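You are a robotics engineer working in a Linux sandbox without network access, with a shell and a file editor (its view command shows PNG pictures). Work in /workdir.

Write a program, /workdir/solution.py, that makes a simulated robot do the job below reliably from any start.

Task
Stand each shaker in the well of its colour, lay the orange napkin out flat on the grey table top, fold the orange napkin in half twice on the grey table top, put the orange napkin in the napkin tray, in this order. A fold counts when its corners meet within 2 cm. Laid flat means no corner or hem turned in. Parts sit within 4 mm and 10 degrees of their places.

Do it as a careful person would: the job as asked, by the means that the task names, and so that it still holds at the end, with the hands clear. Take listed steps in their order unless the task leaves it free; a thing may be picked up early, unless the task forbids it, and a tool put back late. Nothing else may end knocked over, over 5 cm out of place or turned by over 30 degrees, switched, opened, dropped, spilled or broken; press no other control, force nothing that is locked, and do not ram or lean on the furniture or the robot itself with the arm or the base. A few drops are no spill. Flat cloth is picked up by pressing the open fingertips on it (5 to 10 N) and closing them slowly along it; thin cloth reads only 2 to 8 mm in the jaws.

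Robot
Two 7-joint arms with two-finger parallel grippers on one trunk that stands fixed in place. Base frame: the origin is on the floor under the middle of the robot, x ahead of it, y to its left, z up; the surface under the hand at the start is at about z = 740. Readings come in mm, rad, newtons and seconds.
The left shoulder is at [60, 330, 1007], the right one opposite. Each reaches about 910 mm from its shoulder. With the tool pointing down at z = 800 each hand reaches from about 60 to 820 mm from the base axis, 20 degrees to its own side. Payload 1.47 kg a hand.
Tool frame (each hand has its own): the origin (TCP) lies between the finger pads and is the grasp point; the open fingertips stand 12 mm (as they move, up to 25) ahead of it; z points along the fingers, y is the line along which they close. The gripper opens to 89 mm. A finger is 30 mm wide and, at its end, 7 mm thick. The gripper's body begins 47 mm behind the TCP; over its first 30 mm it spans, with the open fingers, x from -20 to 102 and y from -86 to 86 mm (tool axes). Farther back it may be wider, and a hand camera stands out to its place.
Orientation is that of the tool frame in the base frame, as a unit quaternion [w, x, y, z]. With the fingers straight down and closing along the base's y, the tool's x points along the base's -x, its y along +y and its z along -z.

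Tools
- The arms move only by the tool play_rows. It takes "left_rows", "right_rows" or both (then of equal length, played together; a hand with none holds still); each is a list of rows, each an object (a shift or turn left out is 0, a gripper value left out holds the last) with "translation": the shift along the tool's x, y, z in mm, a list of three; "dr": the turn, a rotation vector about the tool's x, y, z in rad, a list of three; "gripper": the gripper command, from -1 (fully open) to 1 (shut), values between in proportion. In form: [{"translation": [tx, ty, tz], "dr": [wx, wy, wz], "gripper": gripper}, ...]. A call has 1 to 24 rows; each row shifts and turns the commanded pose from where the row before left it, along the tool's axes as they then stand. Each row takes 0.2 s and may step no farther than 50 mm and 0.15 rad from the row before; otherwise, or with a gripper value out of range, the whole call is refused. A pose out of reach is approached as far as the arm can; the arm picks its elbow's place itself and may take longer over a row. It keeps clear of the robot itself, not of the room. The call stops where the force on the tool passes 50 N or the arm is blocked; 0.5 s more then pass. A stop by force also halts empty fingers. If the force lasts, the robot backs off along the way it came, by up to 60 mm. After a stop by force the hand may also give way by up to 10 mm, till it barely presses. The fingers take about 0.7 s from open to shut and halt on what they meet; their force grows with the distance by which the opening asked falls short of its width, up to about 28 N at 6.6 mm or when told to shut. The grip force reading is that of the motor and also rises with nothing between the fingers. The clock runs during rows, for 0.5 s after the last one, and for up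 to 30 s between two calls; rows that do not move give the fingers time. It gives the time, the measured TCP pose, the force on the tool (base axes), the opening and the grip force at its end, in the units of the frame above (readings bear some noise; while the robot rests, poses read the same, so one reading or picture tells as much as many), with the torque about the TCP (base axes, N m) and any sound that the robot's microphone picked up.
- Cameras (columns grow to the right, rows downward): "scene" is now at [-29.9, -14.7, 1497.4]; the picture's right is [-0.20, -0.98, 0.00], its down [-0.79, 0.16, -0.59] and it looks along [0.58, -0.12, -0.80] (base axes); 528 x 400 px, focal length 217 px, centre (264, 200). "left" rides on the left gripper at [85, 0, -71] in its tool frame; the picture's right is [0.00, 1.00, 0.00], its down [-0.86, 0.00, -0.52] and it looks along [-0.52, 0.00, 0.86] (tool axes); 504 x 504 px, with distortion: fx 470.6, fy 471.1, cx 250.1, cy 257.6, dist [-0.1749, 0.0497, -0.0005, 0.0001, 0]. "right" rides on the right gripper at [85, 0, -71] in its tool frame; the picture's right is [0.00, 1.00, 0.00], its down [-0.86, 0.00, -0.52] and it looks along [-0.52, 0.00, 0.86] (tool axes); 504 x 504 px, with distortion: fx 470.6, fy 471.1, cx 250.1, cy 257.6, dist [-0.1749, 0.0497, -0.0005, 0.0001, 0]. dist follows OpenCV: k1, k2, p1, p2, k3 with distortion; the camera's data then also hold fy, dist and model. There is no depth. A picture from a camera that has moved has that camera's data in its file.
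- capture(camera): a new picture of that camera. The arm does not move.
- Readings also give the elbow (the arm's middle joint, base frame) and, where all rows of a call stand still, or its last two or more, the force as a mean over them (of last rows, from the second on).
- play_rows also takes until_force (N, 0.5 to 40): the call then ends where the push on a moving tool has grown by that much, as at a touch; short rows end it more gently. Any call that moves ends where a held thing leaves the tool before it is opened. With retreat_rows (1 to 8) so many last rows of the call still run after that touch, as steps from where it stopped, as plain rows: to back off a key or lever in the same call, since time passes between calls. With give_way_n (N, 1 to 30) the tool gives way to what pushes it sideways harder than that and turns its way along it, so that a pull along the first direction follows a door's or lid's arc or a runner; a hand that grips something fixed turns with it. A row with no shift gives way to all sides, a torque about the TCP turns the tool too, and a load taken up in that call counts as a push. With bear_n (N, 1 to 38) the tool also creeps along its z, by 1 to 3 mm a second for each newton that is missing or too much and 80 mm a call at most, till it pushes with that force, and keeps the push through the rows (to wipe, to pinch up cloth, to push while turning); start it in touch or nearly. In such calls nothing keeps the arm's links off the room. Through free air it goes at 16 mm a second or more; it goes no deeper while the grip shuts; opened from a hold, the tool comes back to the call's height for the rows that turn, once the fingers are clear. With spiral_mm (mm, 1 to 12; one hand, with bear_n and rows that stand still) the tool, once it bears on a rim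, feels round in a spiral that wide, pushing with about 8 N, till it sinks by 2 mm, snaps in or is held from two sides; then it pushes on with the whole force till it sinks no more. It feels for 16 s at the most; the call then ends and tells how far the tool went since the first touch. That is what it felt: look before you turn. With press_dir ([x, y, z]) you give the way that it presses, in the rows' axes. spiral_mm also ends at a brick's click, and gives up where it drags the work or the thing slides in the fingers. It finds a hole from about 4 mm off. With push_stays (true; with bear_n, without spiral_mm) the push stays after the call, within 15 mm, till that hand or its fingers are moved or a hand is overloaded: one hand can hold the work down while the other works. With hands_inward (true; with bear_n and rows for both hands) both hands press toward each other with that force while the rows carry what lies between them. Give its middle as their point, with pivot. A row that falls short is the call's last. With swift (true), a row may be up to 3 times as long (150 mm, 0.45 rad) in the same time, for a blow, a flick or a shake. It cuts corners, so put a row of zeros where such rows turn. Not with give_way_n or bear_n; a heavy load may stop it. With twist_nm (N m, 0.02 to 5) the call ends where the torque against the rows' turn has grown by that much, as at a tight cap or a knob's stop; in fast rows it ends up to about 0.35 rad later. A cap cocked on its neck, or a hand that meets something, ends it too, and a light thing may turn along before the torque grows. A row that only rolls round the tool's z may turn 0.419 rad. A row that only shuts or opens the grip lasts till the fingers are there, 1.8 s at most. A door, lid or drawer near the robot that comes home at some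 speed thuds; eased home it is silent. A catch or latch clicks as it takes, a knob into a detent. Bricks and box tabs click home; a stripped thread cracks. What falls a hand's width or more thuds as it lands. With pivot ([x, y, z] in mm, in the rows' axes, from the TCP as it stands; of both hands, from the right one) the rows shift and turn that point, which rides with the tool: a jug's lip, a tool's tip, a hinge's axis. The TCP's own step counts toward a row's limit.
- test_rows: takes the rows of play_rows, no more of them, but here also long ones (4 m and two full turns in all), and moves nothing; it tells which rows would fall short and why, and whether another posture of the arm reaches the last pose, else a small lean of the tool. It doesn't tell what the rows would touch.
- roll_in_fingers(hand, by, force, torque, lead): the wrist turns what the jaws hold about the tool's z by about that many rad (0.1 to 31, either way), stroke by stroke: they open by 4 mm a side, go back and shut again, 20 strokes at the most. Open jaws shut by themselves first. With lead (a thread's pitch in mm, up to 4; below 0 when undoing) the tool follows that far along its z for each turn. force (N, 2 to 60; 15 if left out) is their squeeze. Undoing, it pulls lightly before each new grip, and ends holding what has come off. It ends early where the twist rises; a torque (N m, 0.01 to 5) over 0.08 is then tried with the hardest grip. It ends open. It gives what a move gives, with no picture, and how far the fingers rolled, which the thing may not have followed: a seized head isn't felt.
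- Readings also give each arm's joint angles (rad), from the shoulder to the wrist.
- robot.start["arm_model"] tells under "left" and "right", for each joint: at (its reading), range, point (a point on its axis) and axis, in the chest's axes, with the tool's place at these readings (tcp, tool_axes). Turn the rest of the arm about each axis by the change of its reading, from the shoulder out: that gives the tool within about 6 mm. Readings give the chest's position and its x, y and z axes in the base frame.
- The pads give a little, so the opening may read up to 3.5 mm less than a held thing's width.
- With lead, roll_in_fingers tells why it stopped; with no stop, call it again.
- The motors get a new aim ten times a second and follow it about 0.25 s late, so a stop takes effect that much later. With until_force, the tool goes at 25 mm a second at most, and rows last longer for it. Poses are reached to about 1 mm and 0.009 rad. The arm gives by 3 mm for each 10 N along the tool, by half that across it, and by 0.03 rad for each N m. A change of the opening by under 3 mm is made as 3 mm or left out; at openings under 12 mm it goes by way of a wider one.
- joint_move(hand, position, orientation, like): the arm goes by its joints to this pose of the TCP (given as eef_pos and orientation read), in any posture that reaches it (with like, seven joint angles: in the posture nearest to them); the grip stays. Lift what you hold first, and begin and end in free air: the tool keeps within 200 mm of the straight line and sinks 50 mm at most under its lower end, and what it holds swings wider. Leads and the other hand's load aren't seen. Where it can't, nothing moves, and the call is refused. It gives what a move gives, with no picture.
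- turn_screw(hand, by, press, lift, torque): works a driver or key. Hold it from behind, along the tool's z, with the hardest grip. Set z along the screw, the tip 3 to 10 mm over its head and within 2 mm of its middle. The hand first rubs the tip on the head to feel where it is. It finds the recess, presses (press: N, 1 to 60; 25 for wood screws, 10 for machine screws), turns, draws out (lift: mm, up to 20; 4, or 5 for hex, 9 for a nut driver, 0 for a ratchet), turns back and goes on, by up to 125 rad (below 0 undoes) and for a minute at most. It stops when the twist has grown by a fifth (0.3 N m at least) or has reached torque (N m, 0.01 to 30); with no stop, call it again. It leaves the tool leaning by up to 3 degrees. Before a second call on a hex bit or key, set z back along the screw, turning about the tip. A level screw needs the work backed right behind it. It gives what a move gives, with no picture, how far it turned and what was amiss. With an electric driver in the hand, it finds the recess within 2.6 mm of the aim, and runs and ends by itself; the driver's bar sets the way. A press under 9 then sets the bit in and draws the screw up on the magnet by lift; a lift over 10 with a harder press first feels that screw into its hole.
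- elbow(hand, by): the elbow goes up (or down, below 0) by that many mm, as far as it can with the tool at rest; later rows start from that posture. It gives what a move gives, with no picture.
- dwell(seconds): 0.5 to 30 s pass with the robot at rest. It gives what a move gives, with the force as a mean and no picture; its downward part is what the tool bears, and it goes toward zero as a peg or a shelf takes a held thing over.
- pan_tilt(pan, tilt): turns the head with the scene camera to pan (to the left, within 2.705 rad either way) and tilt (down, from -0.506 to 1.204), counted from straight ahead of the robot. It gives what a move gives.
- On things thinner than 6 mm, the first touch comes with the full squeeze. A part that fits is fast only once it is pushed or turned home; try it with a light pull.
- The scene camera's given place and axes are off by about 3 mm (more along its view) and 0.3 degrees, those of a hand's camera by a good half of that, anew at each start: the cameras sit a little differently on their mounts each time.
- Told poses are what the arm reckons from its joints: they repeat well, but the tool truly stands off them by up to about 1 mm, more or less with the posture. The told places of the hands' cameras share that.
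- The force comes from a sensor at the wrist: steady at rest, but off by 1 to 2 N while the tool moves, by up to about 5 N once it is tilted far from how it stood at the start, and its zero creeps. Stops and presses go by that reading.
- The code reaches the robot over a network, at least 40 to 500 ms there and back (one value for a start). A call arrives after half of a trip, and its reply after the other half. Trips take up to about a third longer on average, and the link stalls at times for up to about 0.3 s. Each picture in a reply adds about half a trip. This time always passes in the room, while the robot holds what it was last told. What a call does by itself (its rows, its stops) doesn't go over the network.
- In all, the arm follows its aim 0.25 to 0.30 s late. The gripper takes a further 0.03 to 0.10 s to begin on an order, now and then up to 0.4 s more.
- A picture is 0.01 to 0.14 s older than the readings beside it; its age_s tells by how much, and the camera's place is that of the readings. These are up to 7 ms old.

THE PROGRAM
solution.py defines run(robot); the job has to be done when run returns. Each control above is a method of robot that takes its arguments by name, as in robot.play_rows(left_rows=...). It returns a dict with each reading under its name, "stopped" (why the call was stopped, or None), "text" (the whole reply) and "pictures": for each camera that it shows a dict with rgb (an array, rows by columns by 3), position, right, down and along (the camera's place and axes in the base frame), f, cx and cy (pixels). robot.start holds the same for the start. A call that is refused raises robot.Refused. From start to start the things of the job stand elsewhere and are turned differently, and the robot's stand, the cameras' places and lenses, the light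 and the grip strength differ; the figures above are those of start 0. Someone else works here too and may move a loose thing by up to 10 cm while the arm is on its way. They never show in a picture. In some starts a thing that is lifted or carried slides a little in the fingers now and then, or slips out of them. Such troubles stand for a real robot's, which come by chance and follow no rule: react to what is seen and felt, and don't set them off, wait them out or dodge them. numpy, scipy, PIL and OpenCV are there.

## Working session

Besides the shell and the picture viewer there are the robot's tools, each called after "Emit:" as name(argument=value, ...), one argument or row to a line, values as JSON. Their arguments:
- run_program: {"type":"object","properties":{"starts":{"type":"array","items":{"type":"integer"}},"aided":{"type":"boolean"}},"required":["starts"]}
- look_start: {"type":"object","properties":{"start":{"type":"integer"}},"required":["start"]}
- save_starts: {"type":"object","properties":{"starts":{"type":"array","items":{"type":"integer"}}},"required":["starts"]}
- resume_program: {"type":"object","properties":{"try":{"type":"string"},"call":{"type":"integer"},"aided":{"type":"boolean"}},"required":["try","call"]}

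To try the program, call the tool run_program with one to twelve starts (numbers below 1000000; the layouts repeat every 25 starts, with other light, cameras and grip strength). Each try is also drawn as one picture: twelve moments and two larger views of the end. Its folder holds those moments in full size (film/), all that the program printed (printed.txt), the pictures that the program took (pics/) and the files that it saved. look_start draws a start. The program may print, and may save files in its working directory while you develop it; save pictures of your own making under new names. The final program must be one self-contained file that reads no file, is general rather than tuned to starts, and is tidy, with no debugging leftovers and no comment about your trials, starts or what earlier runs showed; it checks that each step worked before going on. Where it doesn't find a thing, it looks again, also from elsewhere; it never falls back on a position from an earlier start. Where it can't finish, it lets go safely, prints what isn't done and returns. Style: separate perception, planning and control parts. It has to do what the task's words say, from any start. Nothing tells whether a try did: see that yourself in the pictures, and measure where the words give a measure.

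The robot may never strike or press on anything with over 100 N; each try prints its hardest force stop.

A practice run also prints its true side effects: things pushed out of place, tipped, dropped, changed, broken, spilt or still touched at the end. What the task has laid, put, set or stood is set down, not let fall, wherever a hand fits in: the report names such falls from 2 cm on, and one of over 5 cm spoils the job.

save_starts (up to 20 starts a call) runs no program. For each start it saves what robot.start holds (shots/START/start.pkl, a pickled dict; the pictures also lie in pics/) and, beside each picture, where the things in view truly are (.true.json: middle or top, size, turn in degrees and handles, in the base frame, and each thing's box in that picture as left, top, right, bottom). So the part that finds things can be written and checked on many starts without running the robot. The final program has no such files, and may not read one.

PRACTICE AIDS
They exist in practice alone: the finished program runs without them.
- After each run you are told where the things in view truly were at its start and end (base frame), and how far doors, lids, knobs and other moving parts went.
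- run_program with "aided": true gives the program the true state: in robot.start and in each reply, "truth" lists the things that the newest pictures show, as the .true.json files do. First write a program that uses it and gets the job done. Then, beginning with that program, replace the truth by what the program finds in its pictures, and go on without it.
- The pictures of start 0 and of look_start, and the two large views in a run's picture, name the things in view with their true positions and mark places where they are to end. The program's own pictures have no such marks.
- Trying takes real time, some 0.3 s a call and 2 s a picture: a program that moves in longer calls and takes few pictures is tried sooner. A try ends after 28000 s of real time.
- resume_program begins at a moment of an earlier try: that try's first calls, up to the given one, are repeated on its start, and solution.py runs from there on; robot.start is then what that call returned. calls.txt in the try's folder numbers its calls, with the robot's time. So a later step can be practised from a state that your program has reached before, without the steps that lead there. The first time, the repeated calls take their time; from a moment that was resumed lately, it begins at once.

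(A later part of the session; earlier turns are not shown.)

View /workdir/r.png

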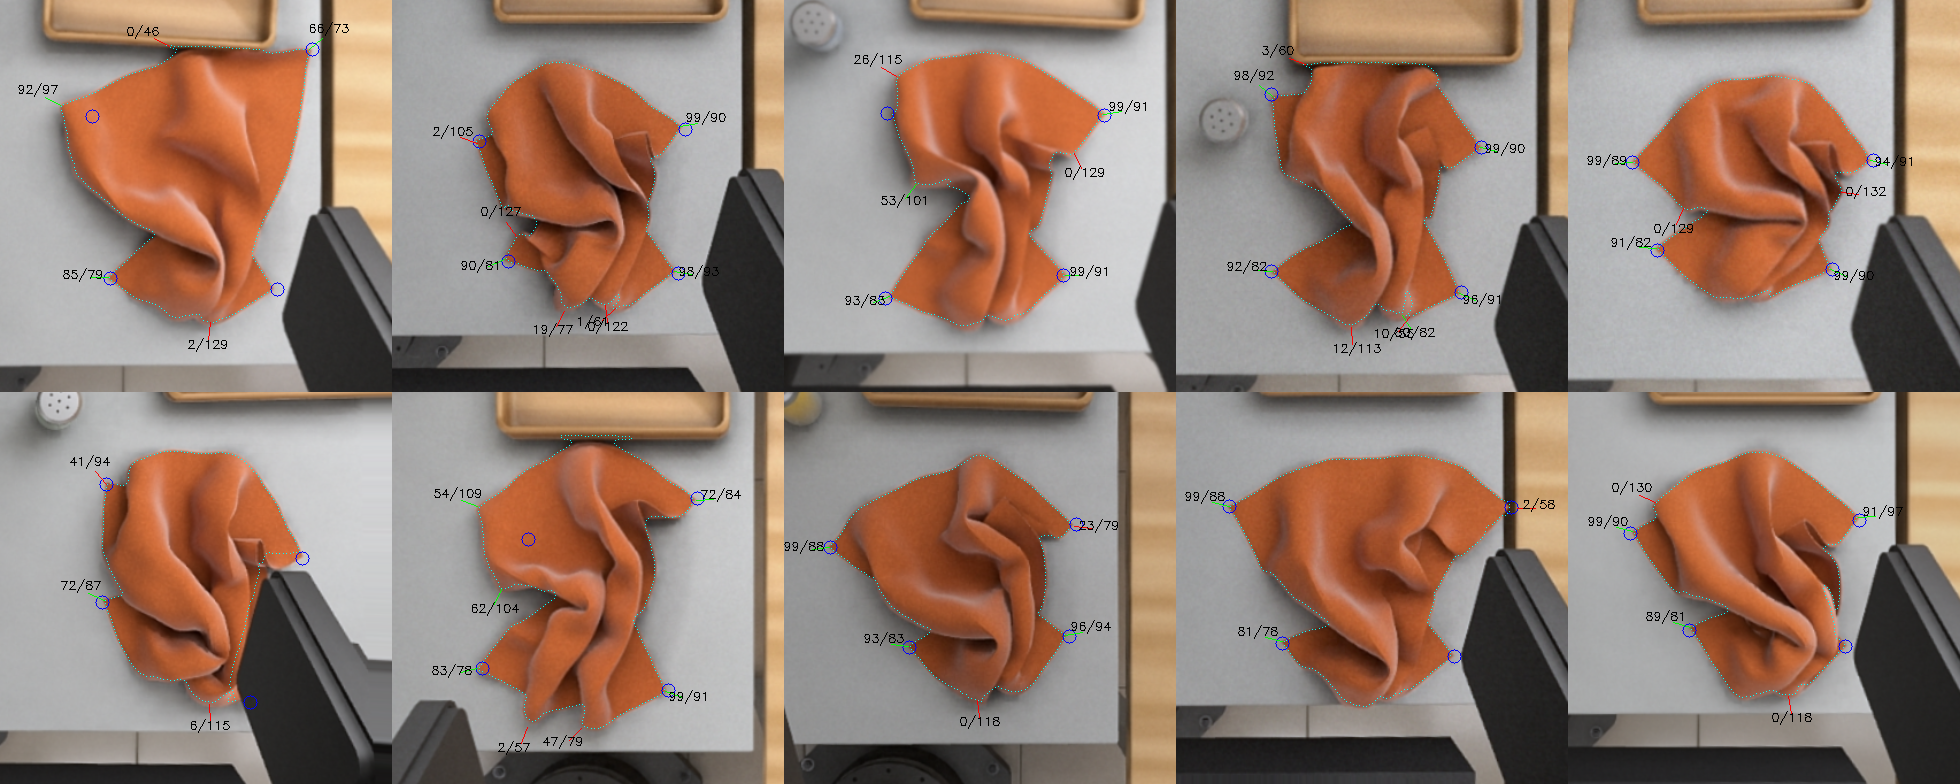

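```bash
cd /workdir; ls; wc -l src/*.py exp/*.py; cat build.sh; cat src/a_head.py
```

```text
__pycache__
build.sh
camlib.py
exp
m0.png
m1.png
m2.png
mont.py
offl.py
pics
r.png
runs
shots
show.py
solution.py
src
start0
t1.py
t2.py
  168 src/a_head.py
  297 src/b_percep.py
   69 src/c_napkin.py
  142 src/d_plan.py
  137 src/f_control.py
  123 src/g_shakers.py
  112 src/lib0.py
   11 exp/dbg.py
   26 exp/e1.py
   30 exp/e2.py
   14 exp/e3.py
   12 exp/e4.py
 1141 total
#!/bin/bash
cd /workdir; cat src/[a-y]_*.py "$@" > solution.py; python3 -m py_compile solution.py; date
"""Stand the shakers in their wells, spread the napkin, fold it twice and lay it in the tray.

Lengths are in mm, angles in rad, forces in N; places are in the base frame unless named otherwise.
The file has five parts: geometry, perception, planning, control and the job's steps.
"""
import math
from dataclasses import dataclass, field
from functools import lru_cache
from itertools import zip_longest

import cv2
import numpy as np
from scipy import ndimage
from scipy.optimize import linear_sum_assignment
from scipy.spatial.transform import Rotation

HANDS = ("left", "right")
TABLE_Z = 740.0

COLOURS = ("red", "yellow", "green", "black", "blue")   # the wells' order along the stand
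SHAKER_RADIUS, SHAKER_HEIGHT = 18.0, 64.0
CAP_HOLE_CIRCLE = 8.0                                   # radius on which six of a cap's seven holes lie
STAND_SIZE = (288.0, 60.0)
STAND_TOP = TABLE_Z + 22.0
WELL_PITCH, WELL_RADIUS, RING_RADIUS = 56.0, 19.0, 25.3
WELL_FLOOR = TABLE_Z + 8.0
TRAY_SIZE = (196.0, 196.0)
TRAY_RIM, TRAY_FLOOR = TABLE_Z + 24.0, TABLE_Z + 5.0

FULL_GAP = 89.0
CAMERA_IN_TOOL = np.array([85.0, 0.0, -71.0])
CAMERA_PITCH = 0.546                                    # at this tilt of the tool its camera looks straight down
UP = np.array([0.0, 0.0, 1.0])


class Trouble(Exception):
    """A step did not work out as planned."""


# ======================================================================================================
# Geometry
# ======================================================================================================

def norm(v):
    return float(np.linalg.norm(v))


def unit(v):
    v = np.asarray(v, float)
    return v / (np.linalg.norm(v) + 1e-12)


def heading(angle):
    return np.array([math.cos(angle), math.sin(angle)])


def azimuth(v):
    return math.atan2(v[1], v[0])


def left_of(v):
    return np.array([-v[1], v[0]])


def wrap(angle, period=2 * math.pi):
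    return (angle + period / 2) % period - period / 2


def at_height(xy, z):
    """Points of the plan, given a height."""
    xy = np.asarray(xy, float)[..., :2]
    return np.concatenate([xy, np.full(xy.shape[:-1] + (1,), float(z))], axis=-1)


def turn_matrix(vector):
    return Rotation.from_rotvec(vector).as_matrix()


def turn_vector(matrix):
    return Rotation.from_matrix(matrix).as_rotvec()


def tool_frame(yaw, tilt=0.0):
    """Tool axes with the fingers down and the camera's side toward yaw; tilt swings the tips toward yaw."""
    out = at_height(heading(yaw), 0.0)
    z = out * math.sin(tilt) - UP * math.cos(tilt)
    x = out * math.cos(tilt) + UP * math.sin(tilt)
    return np.column_stack([x, np.cross(z, x), z])


def camera_pose(place, yaw=0.0, tilt=CAMERA_PITCH):
    """The tool pose that brings the hand's camera to this place."""
    frame = tool_frame(yaw, tilt)
    return np.asarray(place, float) - frame @ CAMERA_IN_TOOL, frame


def tip_length(gap):
    """How far the fingertips stand ahead of the TCP; the fingers swing on links."""
    return math.sqrt(61.6 ** 2 - (gap / 2 - 6.0) ** 2) - 36.1


def gripper_boxes(gap):
    """The gripper as boxes (low corner, high corner) in the tool frame; the fingers' boxes come first."""
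    tip, inner = tip_length(gap), gap / 2
    elbow_y, elbow_z = np.interp(gap, [0, 44, 89], [54, 73, 87]), np.interp(gap, [0, 44, 89], [-35, -46, -64])
    half = [((-16, inner, tip - 9), (16, inner + 7.5, tip)),
            ((-16, inner, tip - 40), (16, inner + 14.5, tip - 8)),
            ((-16, inner + 1, -50), (16, inner + 17, tip - 40)),
            ((-16, max(inner - 10, 0), -50), (16, inner + 1, tip - 50))]
    for share in (0.33, 0.66, 1.0):
        y = inner + 17 + share * (elbow_y - inner - 17)
        z = tip - 44 + (share - 0.33) * (elbow_z - tip + 44)
        half.append(((-9, y - 16, z - 22), (9, y, z)))
    boxes = []
    for low, high in half:
        boxes += [(low, high), ((low[0], -high[1], low[2]), (high[0], -low[1], high[2]))]
    boxes += [((-26, -53, -100), (26, 53, -47)), ((-38, -50, -250), (38, 50, -100)),
              ((-58, -16, -121), (-30, 16, -79)), ((72, -14, -101), (109, 14, -64))]
    return [(np.array(low, float), np.array(high, float)) for low, high in boxes]


@dataclass
class Slab:
    """An upright box on the table: the stand or the tray."""
    centre: np.ndarray
    yaw: float
    size: tuple
    top: float

    def point(self, along, across=0.0):
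        axis = heading(self.yaw)
        return self.centre + along * axis + across * left_of(axis)

    def distance(self, xy):
        """Signed distance in the plan from the outline."""
        axis = heading(self.yaw)
        offset = np.asarray(xy)[..., :2] - self.centre
        over = np.abs(np.stack([offset @ axis, offset @ left_of(axis)], -1)) - np.array(self.size) / 2
        return np.linalg.norm(np.maximum(over, 0), axis=-1) + np.minimum(over.max(-1), 0)


def well_of(stand, colour):
    return stand.point((COLOURS.index(colour) - 2) * WELL_PITCH)


class Grid:
    """A raster over the plan; rows run along x and columns along y."""

    def __init__(self, low, high, step):
        self.low, self.step = np.array(low, float), float(step)
        axes = [np.arange(a, b + step / 2, step) for a, b in zip(low, high)]
        self.xy = np.stack(np.meshgrid(*axes, indexing="ij"), -1)
        self.shape = self.xy.shape[:2]

    @classmethod
    def around(cls, centre, half, step):
        return cls(np.asarray(centre)[:2] - half, np.asarray(centre)[:2] + half, step)

    def place(self, cells):
        return self.low + np.asarray(cells, float) * self.step

    def read(self, layer, xy, order=1):
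        """The layer's values at points of the plan; zero outside the raster."""
        cells = (np.asarray(xy, float)[..., :2] - self.low) / self.step
        values = ndimage.map_coordinates(layer.astype(np.float32), cells.reshape(-1, 2).T, order=order)
        return values.reshape(cells.shape[:-1])
```

```bash
cd /workdir; cat src/b_percep.py src/c_napkin.py
```

```text
# ======================================================================================================
# Perception
# ======================================================================================================

SURVEY_GRID = Grid((130, -700), (1120, 560), 2.0)
HUE_BANDS = {"red": (-20, 10), "yellow": (40, 62), "green": (80, 150), "blue": (198, 240)}
PAINT = {"red": (0.62, 0.20, 0.17), "yellow": (0.76, 0.62, 0.20), "green": (0.27, 0.45, 0.23),
         "black": (0.20, 0.20, 0.20), "blue": (0.21, 0.36, 0.58), "wood": (0.62, 0.43, 0.25)}


class Picture:
    """A camera's picture with its geometry; a hand's own fingers are masked."""

    def __init__(self, data, tool=None, gap=FULL_GAP):
        self.rgb = np.asarray(data["rgb"], np.float32) / 255.0
        self.place = np.array(data["position"], float)
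        self.axes = np.array([data["right"], data["down"], data["along"]], float)
        self.focal = np.array([data["f"], data.get("fy", data["f"])], float)
        self.centre = np.array([data["cx"], data["cy"]], float)
        self.lens = np.array(data.get("dist", np.zeros(5)), float)
        self.clear = np.ones(self.rgb.shape[:2], np.uint8)
        if tool is not None:
            self._mask_fingers(*tool, gap)

    def _mask_fingers(self, position, frame, gap):
        for low, high in gripper_boxes(gap)[:6]:
            corners = np.array(np.meshgrid(*zip(low - 1.0, high + 1.0))).reshape(3, -1).T
            pixels = self.project(position + corners @ frame.T)
            cv2.fillConvexPoly(self.clear, cv2.convexHull(pixels.astype(np.int32)), 0)

    def project(self, points):
        local = (np.asarray(points, float) - self.place) @ self.axes.T
        x, y = np.moveaxis(np.clip(local[..., :2] / np.maximum(local[..., 2:], 1.0), -3, 3), -1, 0)
        k1, k2, p1, p2, k3 = self.lens
        r2 = x * x + y * y
        gain = 1 + r2 * (k1 + r2 * (k2 + r2 * k3))
        bent = np.stack([x * gain + 2 * p1 * x * y + p2 * (r2 + 2 * x * x),
                         y * gain + p1 * (r2 + 2 * y * y) + 2 * p2 * x * y], -1)
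        return bent * self.focal + self.centre

    def sample(self, points):
        """The colours at an array of points (rows by columns by 3), and where they are in view."""
        pixels = self.project(points).astype(np.float32)
        colours = cv2.remap(self.rgb, pixels, None, cv2.INTER_LINEAR, borderMode=cv2.BORDER_REPLICATE)
        return colours, cv2.remap(self.clear, pixels, None, cv2.INTER_NEAREST) > 0

    def top_view(self, grid, z):
        return self.sample(at_height(grid.xy, z))

    def slide(self, point, z):
        """The point at height z on the same line of sight."""
        ray = np.asarray(point) - self.place
        return self.place + ray * ((z - self.place[2]) / ray[..., 2:])

    def table_tint(self):
        """The colour that the grey table shows in this picture, with brightness 1."""
        colours, seen = self.top_view(Grid((340, -380), (900, 340), 8.0), TABLE_Z)
        colours = colours[seen]
        _, saturation, value = hsv(colours)
        tint = np.median(colours[(saturation < 0.33) & (value > 0.2) & (value < 0.97)], axis=0)
        return tint / tint.mean()


def hsv(colours):
    """Hue (degrees, -60 to 300), saturation and value."""
    colours = np.asarray(colours, np.float32)
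    converted = cv2.cvtColor(colours.reshape(-1, 1, 3), cv2.COLOR_RGB2HSV).reshape(colours.shape)
    return (converted[..., 0] + 60) % 360 - 60, converted[..., 1], converted[..., 2]


def paint_mask(colours, name):
    hue, saturation, value = hsv(colours)
    low, high = HUE_BANDS[name]
    return (hue > low) & (hue < high) & (saturation > 0.3) & (value > 0.08)


def wood_mask(colours):
    hue, saturation, _ = hsv(colours)
    return (hue > 24) & (hue < 42) & (saturation > 0.25)


def mosaic(pictures, grid, z):
    """A top view from several pictures; each cell comes from the camera most nearly above it."""
    colours = np.zeros(grid.shape + (3,), np.float32)
    best = np.full(grid.shape, np.inf)
    for picture in pictures:
        view, seen = picture.top_view(grid, z)
        slant = np.linalg.norm(grid.xy - picture.place[:2], axis=-1) / (picture.place[2] - z)
        better = seen & (slant < best)
        colours[better], best[better] = view[better], slant[better]
    return colours, np.isfinite(best)


def peak_offset(score, row, column):
    """The offset of a peak from its cell, by a parabola along each axis."""
    if not (0 < row < score.shape[0] - 1 and 0 < column < score.shape[1] - 1):
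        return np.zeros(2)
    before = np.array([score[row - 1, column], score[row, column - 1]])
    after = np.array([score[row + 1, column], score[row, column + 1]])
    return 0.5 * (after - before) / np.maximum(2 * score[row, column] - before - after, 1e-6)


# ---- shakers -----------------------------------------------------------------------------------------

def cap_holes(turn):
    return np.array([np.zeros(2)] + [CAP_HOLE_CIRCLE * heading(turn + k * math.pi / 3) for k in range(6)])


def find_caps(picture, grid, z, threshold=0.6):
    """Upright caps at about height z, known by their seven holes: a list of (score, centre, turn)."""
    colours, seen = picture.top_view(grid, z)
    blur = max(0.9, 1.1 * (picture.place[2] - z) / picture.focal[0])
    grey = np.log(colours.mean(-1) + 0.05)
    grey -= cv2.GaussianBlur(grey, (0, 0), 3.0 / grid.step)
    half = int(round(9.8 / grid.step))
    patch = Grid.around((0, 0), half * grid.step, grid.step).xy
    turns = np.arange(8) * math.pi / 24
    scores = []
    for turn in turns:
        spots = np.exp(-((patch[:, :, None] - cap_holes(turn)) ** 2).sum(-1) / (2 * blur ** 2)).sum(-1)
        scores.append(np.pad(cv2.matchTemplate(grey, -spots.astype(np.float32), cv2.TM_CCOEFF_NORMED), half))
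    score = np.max(scores, axis=0) * (ndimage.distance_transform_edt(seen) * grid.step > CAP_HOLE_CIRCLE + 1)
    peaks = (score > threshold) & (score == ndimage.maximum_filter(score, int(24 / grid.step)))
    return sorted(((float(score[r, c]), grid.place((r, c) + peak_offset(score, r, c)),
                    turns[np.argmax([s[r, c] for s in scores])]) for r, c in np.argwhere(peaks)),
                  key=lambda cap: -cap[0])


def measure_cap(picture, near, within):
    """A cap's centre in space from a close picture; its range follows from the size of the hole pattern."""
    caps = find_caps(picture, Grid.around(near, within + 12, 0.5), near[2], 0.45)
    if not caps:
        return None
    _, centre, turn = caps[0]
    holes = []
    for hole in centre + cap_holes(turn):
        for _ in range(3):
            patch = Grid.around(hole, 2.6, 0.2)
            grey = picture.top_view(patch, near[2])[0].mean(-1)
            weight = np.maximum(0.75 * np.percentile(grey, 70) + 0.25 * grey.min() - grey, 0) + 1e-9
            hole = (patch.xy * weight[..., None]).sum((0, 1)) / weight.sum()
        holes.append(hole)
    centre = np.mean(holes, axis=0)
    size = np.linalg.norm(holes[1:] - centre, axis=1).mean() / CAP_HOLE_CIRCLE
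    return picture.place + (at_height(centre, near[2]) - picture.place) / size


def body_colours(picture, cap, others):
    """The mean colour of the side that an upright shaker turns to the camera, and the weight of that view."""
    toward = picture.place - cap
    slant = norm(toward[:2]) / norm(toward)
    rim = np.array([cap[:2] + SHAKER_RADIUS * heading(azimuth(toward) + a) for a in np.linspace(-0.5, 0.5, 5)])
    points = np.array([at_height(rim, cap[2] - depth) for depth in np.linspace(21, 41, 6)])
    colours, seen = picture.sample(points)
    for other in others:
        for z in np.linspace(cap[2] - 41, other[2], 6):
            crossing = picture.slide(points, z)[..., :2]
            seen &= (np.linalg.norm(crossing - other[:2], axis=-1) > SHAKER_RADIUS + 3) | (points[..., 2] > z)
    if seen.mean() < 0.3 or slant < 0.25:
        return np.ones(3), 0.0
    return np.median(colours[seen], axis=0), seen.mean() * slant ** 2


def colour_costs(colour):
    """How badly a shaker's colour fits each name of COLOURS."""
    hue, saturation, _ = (float(part[0]) for part in hsv([colour]))
    costs = []
    for name in COLOURS:
        if name == "black":
            costs.append(saturation - 0.2)
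        else:
            off = math.radians(hue - float(hsv([PAINT[name]])[0][0]))
            costs.append(0.2 - saturation * (2 * math.exp(-(wrap(off) / 0.6) ** 2) - 1))
    return np.array(costs)


def name_shakers(pictures, caps, names):
    """Give each cap one of these colour names; caps whose colour fits none of them stay out."""
    if not caps or not names:
        return {}
    costs = []
    for index, cap in enumerate(caps):
        views = [body_colours(picture, cap, caps[:index] + caps[index + 1:]) for picture in pictures]
        total = sum(weight for _, weight in views)
        costs.append(sum(colour_costs(colour) * weight for colour, weight in views) / (total + 1e-3))
    costs = np.array(costs)[:, [COLOURS.index(name) for name in names]]
    return {names[k]: caps[i] for i, k in zip(*linear_sum_assignment(costs)) if costs[i, k] < 0.15}


# ---- stand and tray ----------------------------------------------------------------------------------

def find_stand(pictures):
    """The stand, known by its row of coloured rings, or None."""
    grid = SURVEY_GRID
    colours, seen = mosaic(pictures, grid, STAND_TOP)
    radius = np.linalg.norm(Grid.around((0, 0), 26, grid.step).xy, axis=-1)
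    ring = ((radius > WELL_RADIUS) & (radius < RING_RADIUS)).astype(np.float32)
    fits = {name: cv2.filter2D((paint_mask(colours, name) & seen).astype(np.float32), -1, ring / ring.sum())
            for name in HUE_BANDS}
    yaws = np.radians(np.arange(0, 360, 1.5))
    axes = np.stack([np.cos(yaws), np.sin(yaws)], -1)
    best_score, best = 1.3, None
    for anchor in ("yellow", "green", "blue"):
        fit = fits[anchor]
        for cell in np.argwhere((fit > 0.25) & (fit == ndimage.maximum_filter(fit, 9)))[:40]:
            centres = grid.place(cell) - axes * (COLOURS.index(anchor) - 2) * WELL_PITCH
            each = np.array([grid.read(fits[name], centres + axes * (COLOURS.index(name) - 2) * WELL_PITCH)
                             for name in fits])
            score = np.sort(each, axis=0)[:-1].sum(0) + 0.5 * each.max(0)
            k = int(score.argmax())
            if score[k] > best_score:
                best_score, best = score[k], Slab(centres[k], float(yaws[k]), STAND_SIZE, STAND_TOP)
    return best


def measure_ring(picture, near, colour):
    """The centre of a well's ring from its outer edge, or None if too little of that is in view."""
    angles = np.linspace(0, 2 * math.pi, 90, endpoint=False)
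    rays = np.stack([np.cos(angles), np.sin(angles)], -1)
    contrast = unit(np.subtract(PAINT["wood"], PAINT[colour]) - 0.5 * np.mean(np.subtract(PAINT["wood"], PAINT[colour])))
    centre = np.array(near[:2], float)
    for spread in (4.5, 2.5, 1.5):
        radii = RING_RADIUS + np.arange(-spread - 1, spread + 1.01, 0.25)
        colours, seen = picture.sample(at_height(centre + rays[:, None] * radii[:, None], STAND_TOP))
        slope = ndimage.gaussian_filter1d(colours @ contrast, 2.0, axis=1, order=1)[:, 4:-4]
        edge, strength = radii[4:-4][slope.argmax(1)], slope.max(1)
        usable = seen.all(1) & (strength > 0.3 * np.percentile(strength, 80))
        terms = np.column_stack([rays, np.ones(len(rays))])
        fit = np.zeros(3)
        for scale in (spread, spread / 2, spread / 4, 0.4):
            weight = usable / (1 + ((edge - RING_RADIUS - terms @ fit) / scale) ** 2)
            fit = np.linalg.lstsq(np.vstack([terms * weight[:, None], [0, 0, 3.0]]),
                                  np.append((edge - RING_RADIUS) * weight, 0), rcond=None)[0]
        centre += fit[:2]
    agreeing = usable & (np.abs(edge - RING_RADIUS - terms @ fit) < 0.6)
    return centre if agreeing.mean() > 0.4 and abs(fit[2]) < 1.2 else None


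def find_tray(pictures, table):
    """The tray, known as a wooden square with a rim that stands on the grey table, or None."""
    grid = SURVEY_GRID
    colours, seen = mosaic(pictures, grid, TRAY_RIM)
    wood = ndimage.binary_opening(wood_mask(colours) & seen & (table.margin(grid.xy) > 0), iterations=2)
    inner = cv2.distanceTransform(ndimage.binary_fill_holes(wood).astype(np.uint8), cv2.DIST_L2, 5) * grid.step
    labels, count = ndimage.label(inner > 0.3 * TRAY_SIZE[0])
    for label in range(1, count + 1):
        core = grid.xy[labels == label]
        centre, size, degrees = cv2.minAreaRect(core.astype(np.float32))
        if max(abs(side - 0.4 * TRAY_SIZE[0]) for side in size) < 22:
            return Slab(np.array(centre), wrap(math.radians(degrees), math.pi / 2), TRAY_SIZE, TRAY_RIM)
    return None


# ---- table -------------------------------------------------------------------------------------------

@dataclass
class Table:
    """The grey top between its front and back edges; each is (inward normal, offset)."""
    front: tuple
    back: tuple

    def margin(self, xy):
        return np.min([np.asarray(xy)[..., :2] @ n - d for n, d in (self.front, self.back)], axis=0)


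def find_table(pictures):
    """The table's edges: from the middle outward, the first long straight lines at which the grey top ends."""
    grid = SURVEY_GRID
    colours, seen = mosaic(pictures, grid, TABLE_Z)
    colours = cv2.GaussianBlur(colours, (0, 0), 0.8)
    _, saturation, value = hsv(colours)
    grey = seen & (saturation < 0.16) & (value > 0.5 * np.median(value[seen]))
    middle = np.array([600.0, -50.0])
    logs = np.log(colours + 0.02)

    def edge(sign, reach):
        inside, outside = (np.roll(logs, shift, 0) for shift in (2 * sign, -2 * sign))
        change = outside - inside
        sharp = np.abs(change).max(-1) + 3 * np.ptp(change, axis=-1) > 0.2
        backed = np.roll(grey, 5 * sign, 0) & np.roll(grey, 12 * sign, 0) & np.roll(seen, -3 * sign, 0)
        points = grid.xy[sharp & backed] - middle
        bins = np.arange(reach[0], reach[1], 2.0)
        lines = []
        for skew in np.radians(np.arange(-12, 12.1, 0.5)):
            normal = sign * heading(skew)
            votes = ndimage.uniform_filter1d(np.histogram(points @ normal, bins)[0].astype(float), 3)
            lines += [(votes[k], normal, bins[k] + 1) for k in np.flatnonzero(votes > 30)]
        if not lines:
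            raise Trouble("an edge of the table is not in view")
        most = max(votes for votes, _, _ in lines)
        nearest = min(offset for votes, _, offset in lines if votes > 0.6 * most)
        _, normal, offset = max((line for line in lines if line[2] < nearest + 10), key=lambda line: line[0])
        return -normal, float(-normal @ middle - offset)

    return Table(edge(-1, (200, 460)), edge(1, (220, 510)))


# ---- napkin ------------------------------------------------------------------------------------------

@dataclass
class Corner:
    """A sharp tip of the napkin's outline."""
    tip: np.ndarray
    outward: np.ndarray
    angle: float
    quality: float


def orange_mask(colours):
    hue, saturation, value = hsv(colours)
    return (hue > 6) & (hue < 26) & (saturation > 0.42) & (value > 0.06)


class Napkin:
    """The napkin as one picture shows it from above."""

    def __init__(self, picture, grid, z=TABLE_Z + 1.5):
        self.picture, self.grid, self.z = picture, grid, z
        self.colours, self.seen = picture.top_view(grid, z)
        mask = ndimage.binary_closing(orange_mask(self.colours) & self.seen, iterations=1)
        solid = ndimage.binary_opening(mask, iterations=int(5 / grid.step))
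        labels, count = ndimage.label(solid)
        if count == 0:
            raise Trouble("the napkin is not in view")
        body = labels == 1 + np.argmax(np.bincount(labels.ravel())[1:])
        self.mask = ndimage.binary_fill_holes(ndimage.binary_dilation(body, iterations=int(16 / grid.step), mask=mask))
        self.area = self.mask.sum() * grid.step ** 2
        self.centre = grid.xy[self.mask].mean(0)
        self.cut_off = bool((ndimage.binary_dilation(self.mask, iterations=3) & ~self.seen).any())
        self.outline = self._outline()
        self.corners = self._corners()

    def _outline(self):
        """The outline, anticlockwise, with a point every mm."""
        contours, _ = cv2.findContours(self.mask.astype(np.uint8), cv2.RETR_EXTERNAL, cv2.CHAIN_APPROX_NONE)
        points = self.grid.place(max(contours, key=len)[:, 0, ::-1])
        points = ndimage.gaussian_filter1d(points, 1.0, axis=0, mode="wrap")
        if cv2.contourArea(points.astype(np.float32), oriented=True) < 0:
            points = points[::-1]
        lengths = np.concatenate([[0], np.cumsum(np.linalg.norm(np.diff(points, axis=0), axis=1))])
        return np.column_stack([np.interp(np.arange(0, lengths[-1]), lengths, points[:, k]) for k in range(2)])

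    def _corners(self):
        """Tips where two straight stretches of the outline meet; a fold is rounded and does not count."""
        points = self.outline
        before, after = np.roll(points, 12, 0) - points, np.roll(points, -12, 0) - points
        opening = (np.arctan2(before[:, 1], before[:, 0]) - np.arctan2(after[:, 1], after[:, 0])) % (2 * math.pi)
        sharpest = (opening == ndimage.minimum_filter1d(opening, 21, mode="wrap")) & (opening < math.radians(132))
        corners = []
        for index in np.flatnonzero(sharpest):
            legs = [points[(index + sign * np.arange(4, 19)) % len(points)] for sign in (-1, 1)]
            middles = [leg.mean(0) for leg in legs]
            ways = [np.linalg.svd(leg - leg.mean(0))[2][0] for leg in legs]
            ways = [way * np.sign(way @ (middle - points[index])) for way, middle in zip(ways, middles)]
            angle = math.acos(np.clip(ways[0] @ ways[1], -1, 1))
            if not math.radians(40) < angle < math.radians(135):
                continue
            tip = middles[0] + ways[0] * np.linalg.solve(np.column_stack([ways[0], -ways[1]]), middles[1] - middles[0])[0]
            bluntness = norm(tip - points[index]) * math.tan(angle / 2)
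            bend = max(np.abs((leg - middle) @ left_of(way)).max() for leg, middle, way in zip(legs, middles, ways))
            quality = math.exp(-((angle - math.pi / 2) / 0.45) ** 2 - (max(bluntness - 1.5, 0) / 1.8) ** 2 - (max(bend - 0.4, 0) / 1.0) ** 2)
            if self.grid.read(ndimage.minimum_filter(self.seen, int(12 / self.grid.step)), tip, order=0):
                corners.append(Corner(tip, -unit(ways[0] + ways[1]), angle, quality))
        return corners
```

```bash
cd /workdir; cat src/d_plan.py src/f_control.py
```

```text
# ======================================================================================================
# Planning
# ======================================================================================================

SHOULDERS = {"left": np.array([60.0, 330.0, 1007.0]), "right": np.array([60.0, -330.0, 1007.0])}
ARM_LENGTH, WRIST_OFFSET, WRIST_TO_TCP = 648.8, 76.0, 247.0
GRASP_DEPTH = 7.0                       # the TCP lies this far under a shaker's cap
PICK_GAP, RELEASE_GAP = 60.0, 44.0
LOOK_RISE = 70.0                        # a shaker is looked at from this far above the grasp
LOOK_BACK = 52.0                        # a well is looked at from this far before it
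CARRY_LEVELS = (TRAY_RIM + 9.0, WELL_FLOOR + SHAKER_HEIGHT + 11.0)   # heights of a carried shaker's foot
TILTS = np.radians([20, 30, 38, 45, 52])


@dataclass
class World:
    """What is known of the things on the table."""
    table: Table = None
    stand: Slab = None
    tray: Slab = None
    heap: Slab = None                                   # the napkin's bounds while it lies crumpled
    standing: dict = field(default_factory=dict)        # colour -> centre of the cap
    lying: dict = field(default_factory=dict)           # colour -> Slab that points from foot to cap

    def is_home(self, colour):
        cap = self.standing.get(colour)
        return cap is not None and norm(cap[:2] - well_of(self.stand, colour)) < 9.0

    def clearance(self, points, skip=()):
        """The least distance from these points to the wall and to anything that stands on the table."""
        xy, z = points[..., :2], points[..., 2]
        slabs = {"stand": self.stand, "tray": self.tray, "heap": self.heap, **self.lying}
        columns = [(slab.distance(xy), slab.top) for name, slab in slabs.items() if slab and name not in skip]
        columns += [(np.linalg.norm(xy - cap[:2], axis=-1) - SHAKER_RADIUS, cap[2])
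                    for name, cap in self.standing.items() if name not in skip]
        gaps = [np.hypot(np.maximum(side, 0), np.maximum(z - top, 0)) + np.minimum(np.maximum(side, z - top), 0)
                for side, top in columns]
        return float(np.min(gaps + [xy @ self.table.back[0] - self.table.back[1]]))


@lru_cache(maxsize=None)
def gripper_points(gap):
    """Points on the gripper's surface in the tool frame."""
    clouds = []
    for low, high in gripper_boxes(gap):
        step = 6.0 if high[2] > -48 and high[1] - low[1] < 40 else 14.0
        cloud = np.stack(np.meshgrid(*[np.linspace(a, b, int((b - a) / step) + 2) for a, b in zip(low, high)]), -1)
        cloud = cloud.reshape(-1, 3)
        clouds.append(cloud[(np.isclose(cloud, low) | np.isclose(cloud, high)).any(1) & (cloud[:, 2] > -170)])
    return np.vstack(clouds)


def gripper_clearance(world, position, frame, gap, skip=()):
    return world.clearance(position + gripper_points(gap) @ frame.T, skip)


def reach_margin(hand, position, frame):
    """How much farther the arm could stretch at this pose."""
    to_shoulder = SHOULDERS[hand] - (position - WRIST_TO_TCP * frame[:, 2])
    along = to_shoulder @ frame[:, 2]
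    return ARM_LENGTH - math.hypot(along, norm(to_shoulder - along * frame[:, 2]) - WRIST_OFFSET)


def outward_yaw(hand, xy):
    return azimuth(np.asarray(xy)[:2] - SHOULDERS[hand][:2])


def pose_cost(world, hand, position, frame, gap, skip, rise):
    """How awkward a pose is that is approached from above; infinite if it is out of reach or too tight."""
    margin = min(reach_margin(hand, position + lift * UP, frame) for lift in (0.0, rise))
    if margin < 8.0:
        return math.inf
    room = gripper_clearance(world, position, frame, gap, skip)
    if room < 1.0:
        return math.inf
    swing = wrap(azimuth(frame[:, 0]) - outward_yaw(hand, position))
    return 0.5 * swing ** 2 + 3.0 * max(0.0, 1 - room / 10.0) ** 2 + 3.0 * max(0.0, 1 - margin / 40.0) ** 2


def best_yaw(world, hand, cap, tilt, gap, skip):
    """The cheapest way to have the fingers round a shaker with its cap here: (cost, yaw)."""
    outward = outward_yaw(hand, cap)
    return min((pose_cost(world, hand, cap - GRASP_DEPTH * UP, tool_frame(yaw, tilt), gap, skip, LOOK_RISE), yaw)
               for yaw in outward + np.radians(np.arange(-70, 71, 10)))


@dataclass
class Transfer:
    """How one hand takes a standing shaker and sets it down."""
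    cost: float
    hand: str
    tilt: float
    pick_yaw: float
    place_yaw: float


def plan_transfer(world, colour, target_cap):
    """The best transfer of a standing shaker to where its cap shall be, or None."""
    best = None
    for hand in HANDS:
        for tilt in TILTS:
            pick_cost, pick_yaw = best_yaw(world, hand, world.standing[colour], tilt, PICK_GAP, (colour,))
            place_cost, place_yaw = best_yaw(world, hand, target_cap, tilt, RELEASE_GAP, (colour,))
            crossing = max(0.0, -np.sign(SHOULDERS[hand][1]) * (world.standing[colour][1] + target_cap[1]) / 2)
            cost = pick_cost + place_cost + 1.5 * tilt ** 2 + crossing / 100.0
            if cost < (best.cost if best else math.inf):
                best = Transfer(cost, hand, float(tilt), pick_yaw, place_yaw)
    return best


def seated_cap(stand, colour):
    return at_height(well_of(stand, colour), WELL_FLOOR + SHAKER_HEIGHT)


def well_in_reach(stand, colour, margin=20.0):
    cap = seated_cap(stand, colour)
    return any(reach_margin(hand, cap - GRASP_DEPTH * UP, tool_frame(outward_yaw(hand, cap), TILTS[-1])) > margin
               for hand in HANDS)


def plan_carry(world, colour, start, end, yaws, tilt):
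    """The lowest free way for a held shaker's foot to a point before the end: a list of (foot, yaw)."""
    before = end[:2] - LOOK_BACK * heading(yaws[1])
    side = left_of(unit(before - start[:2]))
    rim = np.array([SHAKER_RADIUS * heading(a) for a in np.linspace(0, 2 * math.pi, 12, endpoint=False)])
    ways = [[(at_height(xy, level), yaw) for xy, yaw in
             ((start, yaws[0]), ((start[:2] + before) / 2 + bend * side, sum(yaws) / 2), (before, yaws[1]), (end, yaws[1]))]
            for level in CARRY_LEVELS for bend in (0, 40, -40, 80, -80)]

    def is_free(way):
        for (foot_a, yaw_a), (foot_b, yaw_b) in zip(way, way[1:]):
            for share in np.linspace(0, 1, int(norm(foot_b - foot_a) / 10) + 2):
                foot, frame = foot_a + share * (foot_b - foot_a), tool_frame(yaw_a + share * (yaw_b - yaw_a), tilt)
                tcp = foot + (SHAKER_HEIGHT - GRASP_DEPTH) * UP
                if (world.clearance(foot + at_height(rim, 0.0), (colour,)) < 8.0
                        or gripper_clearance(world, tcp, frame, 2 * SHAKER_RADIUS, (colour,)) < 8.0):
                    return False
        return True

    return next((way for way in ways if is_free(way)), ways[5])[:-1]


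# ======================================================================================================
# Control
# ======================================================================================================

EASY_POSTURE = [0.0, 0.0, 0.0, 1.8, 0.0, 1.3, 0.0]      # elbow up, wrist in the middle of its range
REST = {"left": camera_pose((400, 400, 1230)), "right": camera_pose((400, -400, 1230))}
TRAVEL_Z = TABLE_Z + 130.0                              # above this the fingers pass over everything


@dataclass
class Step:
    """A waypoint of one hand; what is None stays as it is. It takes at least so many rows."""
    position: np.ndarray = None
    frame: np.ndarray = None
    gap: float = None
    rows: int = 1


class Arms:
    """The robot's hands and cameras, moved in terms of base-frame poses."""

    def __init__(self, robot):
        self.robot = robot
        self.readings = dict(robot.start)
        self.tints = {}

    def _take(self, reply):
        self.readings.update(reply)
        return reply

    def pose(self, hand):
        w, x, y, z = self.readings[hand + "_orientation"]
        return np.array(self.readings[hand + "_eef_pos"], float), Rotation.from_quat([x, y, z, w]).as_matrix()

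    def position(self, hand):
        return self.pose(hand)[0]

    def gap(self, hand):
        return self.readings[hand + "_finger_gap"]

    def force(self, hand):
        return np.array(self.readings[hand + "_contact_force"], float)

    def look(self, camera):
        """A new picture, with the camera's colour cast taken out."""
        data = self._take(self.robot.capture(camera=camera))["pictures"][camera]
        picture = Picture(data, self.pose(camera), self.gap(camera)) if camera in HANDS else Picture(data)
        if camera not in self.tints:
            self.tints[camera] = picture.table_tint().astype(np.float32)
        picture.rgb /= self.tints[camera]
        return picture

    def _rows(self, ways, pace):
        """Rows for each hand's list of steps; the hands reach their n-th steps together."""
        poses = {hand: self.pose(hand) for hand in ways}
        rows = {hand: [] for hand in ways}
        for steps in zip_longest(*ways.values(), fillvalue=Step()):
            legs, count = {}, 1
            for hand, step in zip(ways, steps):
                position, frame = poses[hand]
                shift = np.zeros(3) if step.position is None else step.position - position
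                turn = np.zeros(3) if step.frame is None else turn_vector(frame.T @ step.frame)
                legs[hand] = (frame, shift, turn, step.gap)
                poses[hand] = (position + shift, frame @ turn_matrix(turn))
                count = max(count, step.rows, math.ceil(norm(shift) / pace), math.ceil(norm(turn) / 0.14))
            for hand, (frame, shift, turn, gap) in legs.items():
                for k in range(count):
                    row = {"translation": ((frame @ turn_matrix(turn * k / count)).T @ shift / count).tolist(),
                           "dr": (turn / count).tolist()}
                    if gap is not None:
                        row["gripper"] = float(np.clip(1 - 2 * gap / FULL_GAP, -1, 1))
                    rows[hand].append(row)
        return rows

    def move(self, ways, pace=48.0, **options):
        """Play {hand: [Step, ...]} at up to pace mm a row. Returns why it was stopped, or None."""
        rows = self._rows(ways, pace)
        for first in range(0, len(next(iter(rows.values()))), 24):
            batch = {hand + "_rows": rows[hand][first:first + 24] for hand in rows}
            stopped = self._take(self.robot.play_rows(**batch, **options))["stopped"]
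            if stopped:
                return stopped
        return None

    def is_at(self, hand, position, frame, within=5.0):
        now, axes = self.pose(hand)
        return norm(now - position) < within and norm(turn_vector(axes.T @ frame)) < 0.06

    def swing(self, hand, position, frame):
        """Go by the joints into an easy posture; for free air only."""
        x, y, z, w = Rotation.from_matrix(frame).as_quat()
        try:
            self._take(self.robot.joint_move(hand=hand, position=[float(v) for v in position],
                                             orientation=[float(v) for v in (w, x, y, z)], like=EASY_POSTURE))
        except self.robot.Refused as refusal:
            raise Trouble(f"the {hand} arm cannot get there: {refusal}") from refusal

    def travel(self, goals, gap=None):
        """Take empty hands to {hand: (position, frame)}, passing over the things on the table."""
        ways = {}
        for hand, (position, frame) in goals.items():
            now = self.position(hand)
            ways[hand] = [Step(at_height(now, max(now[2], TRAVEL_Z))),
                          Step(at_height(position, max(position[2], TRAVEL_Z)), frame, gap), Step(position)]
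        self.move(ways)
        for hand, (position, frame) in goals.items():
            if not self.is_at(hand, position, frame):
                now = self.position(hand)
                self.move({hand: [Step(at_height(now, max(now[2], TRAVEL_Z + 60)))]})
                self.swing(hand, at_height(position, max(position[2], TRAVEL_Z + 60)), frame)
                self.move({hand: [Step(position, frame, gap)]})
                if not self.is_at(hand, position, frame):
                    raise Trouble(f"the {hand} hand fell short of {np.round(position)}")

    def rest(self, *hands):
        away = {hand: REST[hand] for hand in hands or HANDS if not self.is_at(hand, *REST[hand])}
        if away:
            self.travel(away, FULL_GAP)

    def settle(self, hand, position, frame):
        """Come to rest at a pose, as exactly as the arm allows."""
        for _ in range(3):
            self.move({hand: [Step(position, frame), Step(rows=2)]}, pace=25.0)
            if norm(self.position(hand) - position) < 0.35:
                break

    def feel_down(self, hand, z, force):
        """Go down to this height, or till the hand meets something. Returns whether it did."""
        return bool(self.move({hand: [Step(at_height(self.position(hand), z))]}, pace=4.0, until_force=force))

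    def set_gap(self, gap, *hands):
        self.move({hand: [Step(gap=gap)] for hand in hands})

    def down_in_tool(self, hand):
        return (self.pose(hand)[1].T @ -UP).tolist()
```

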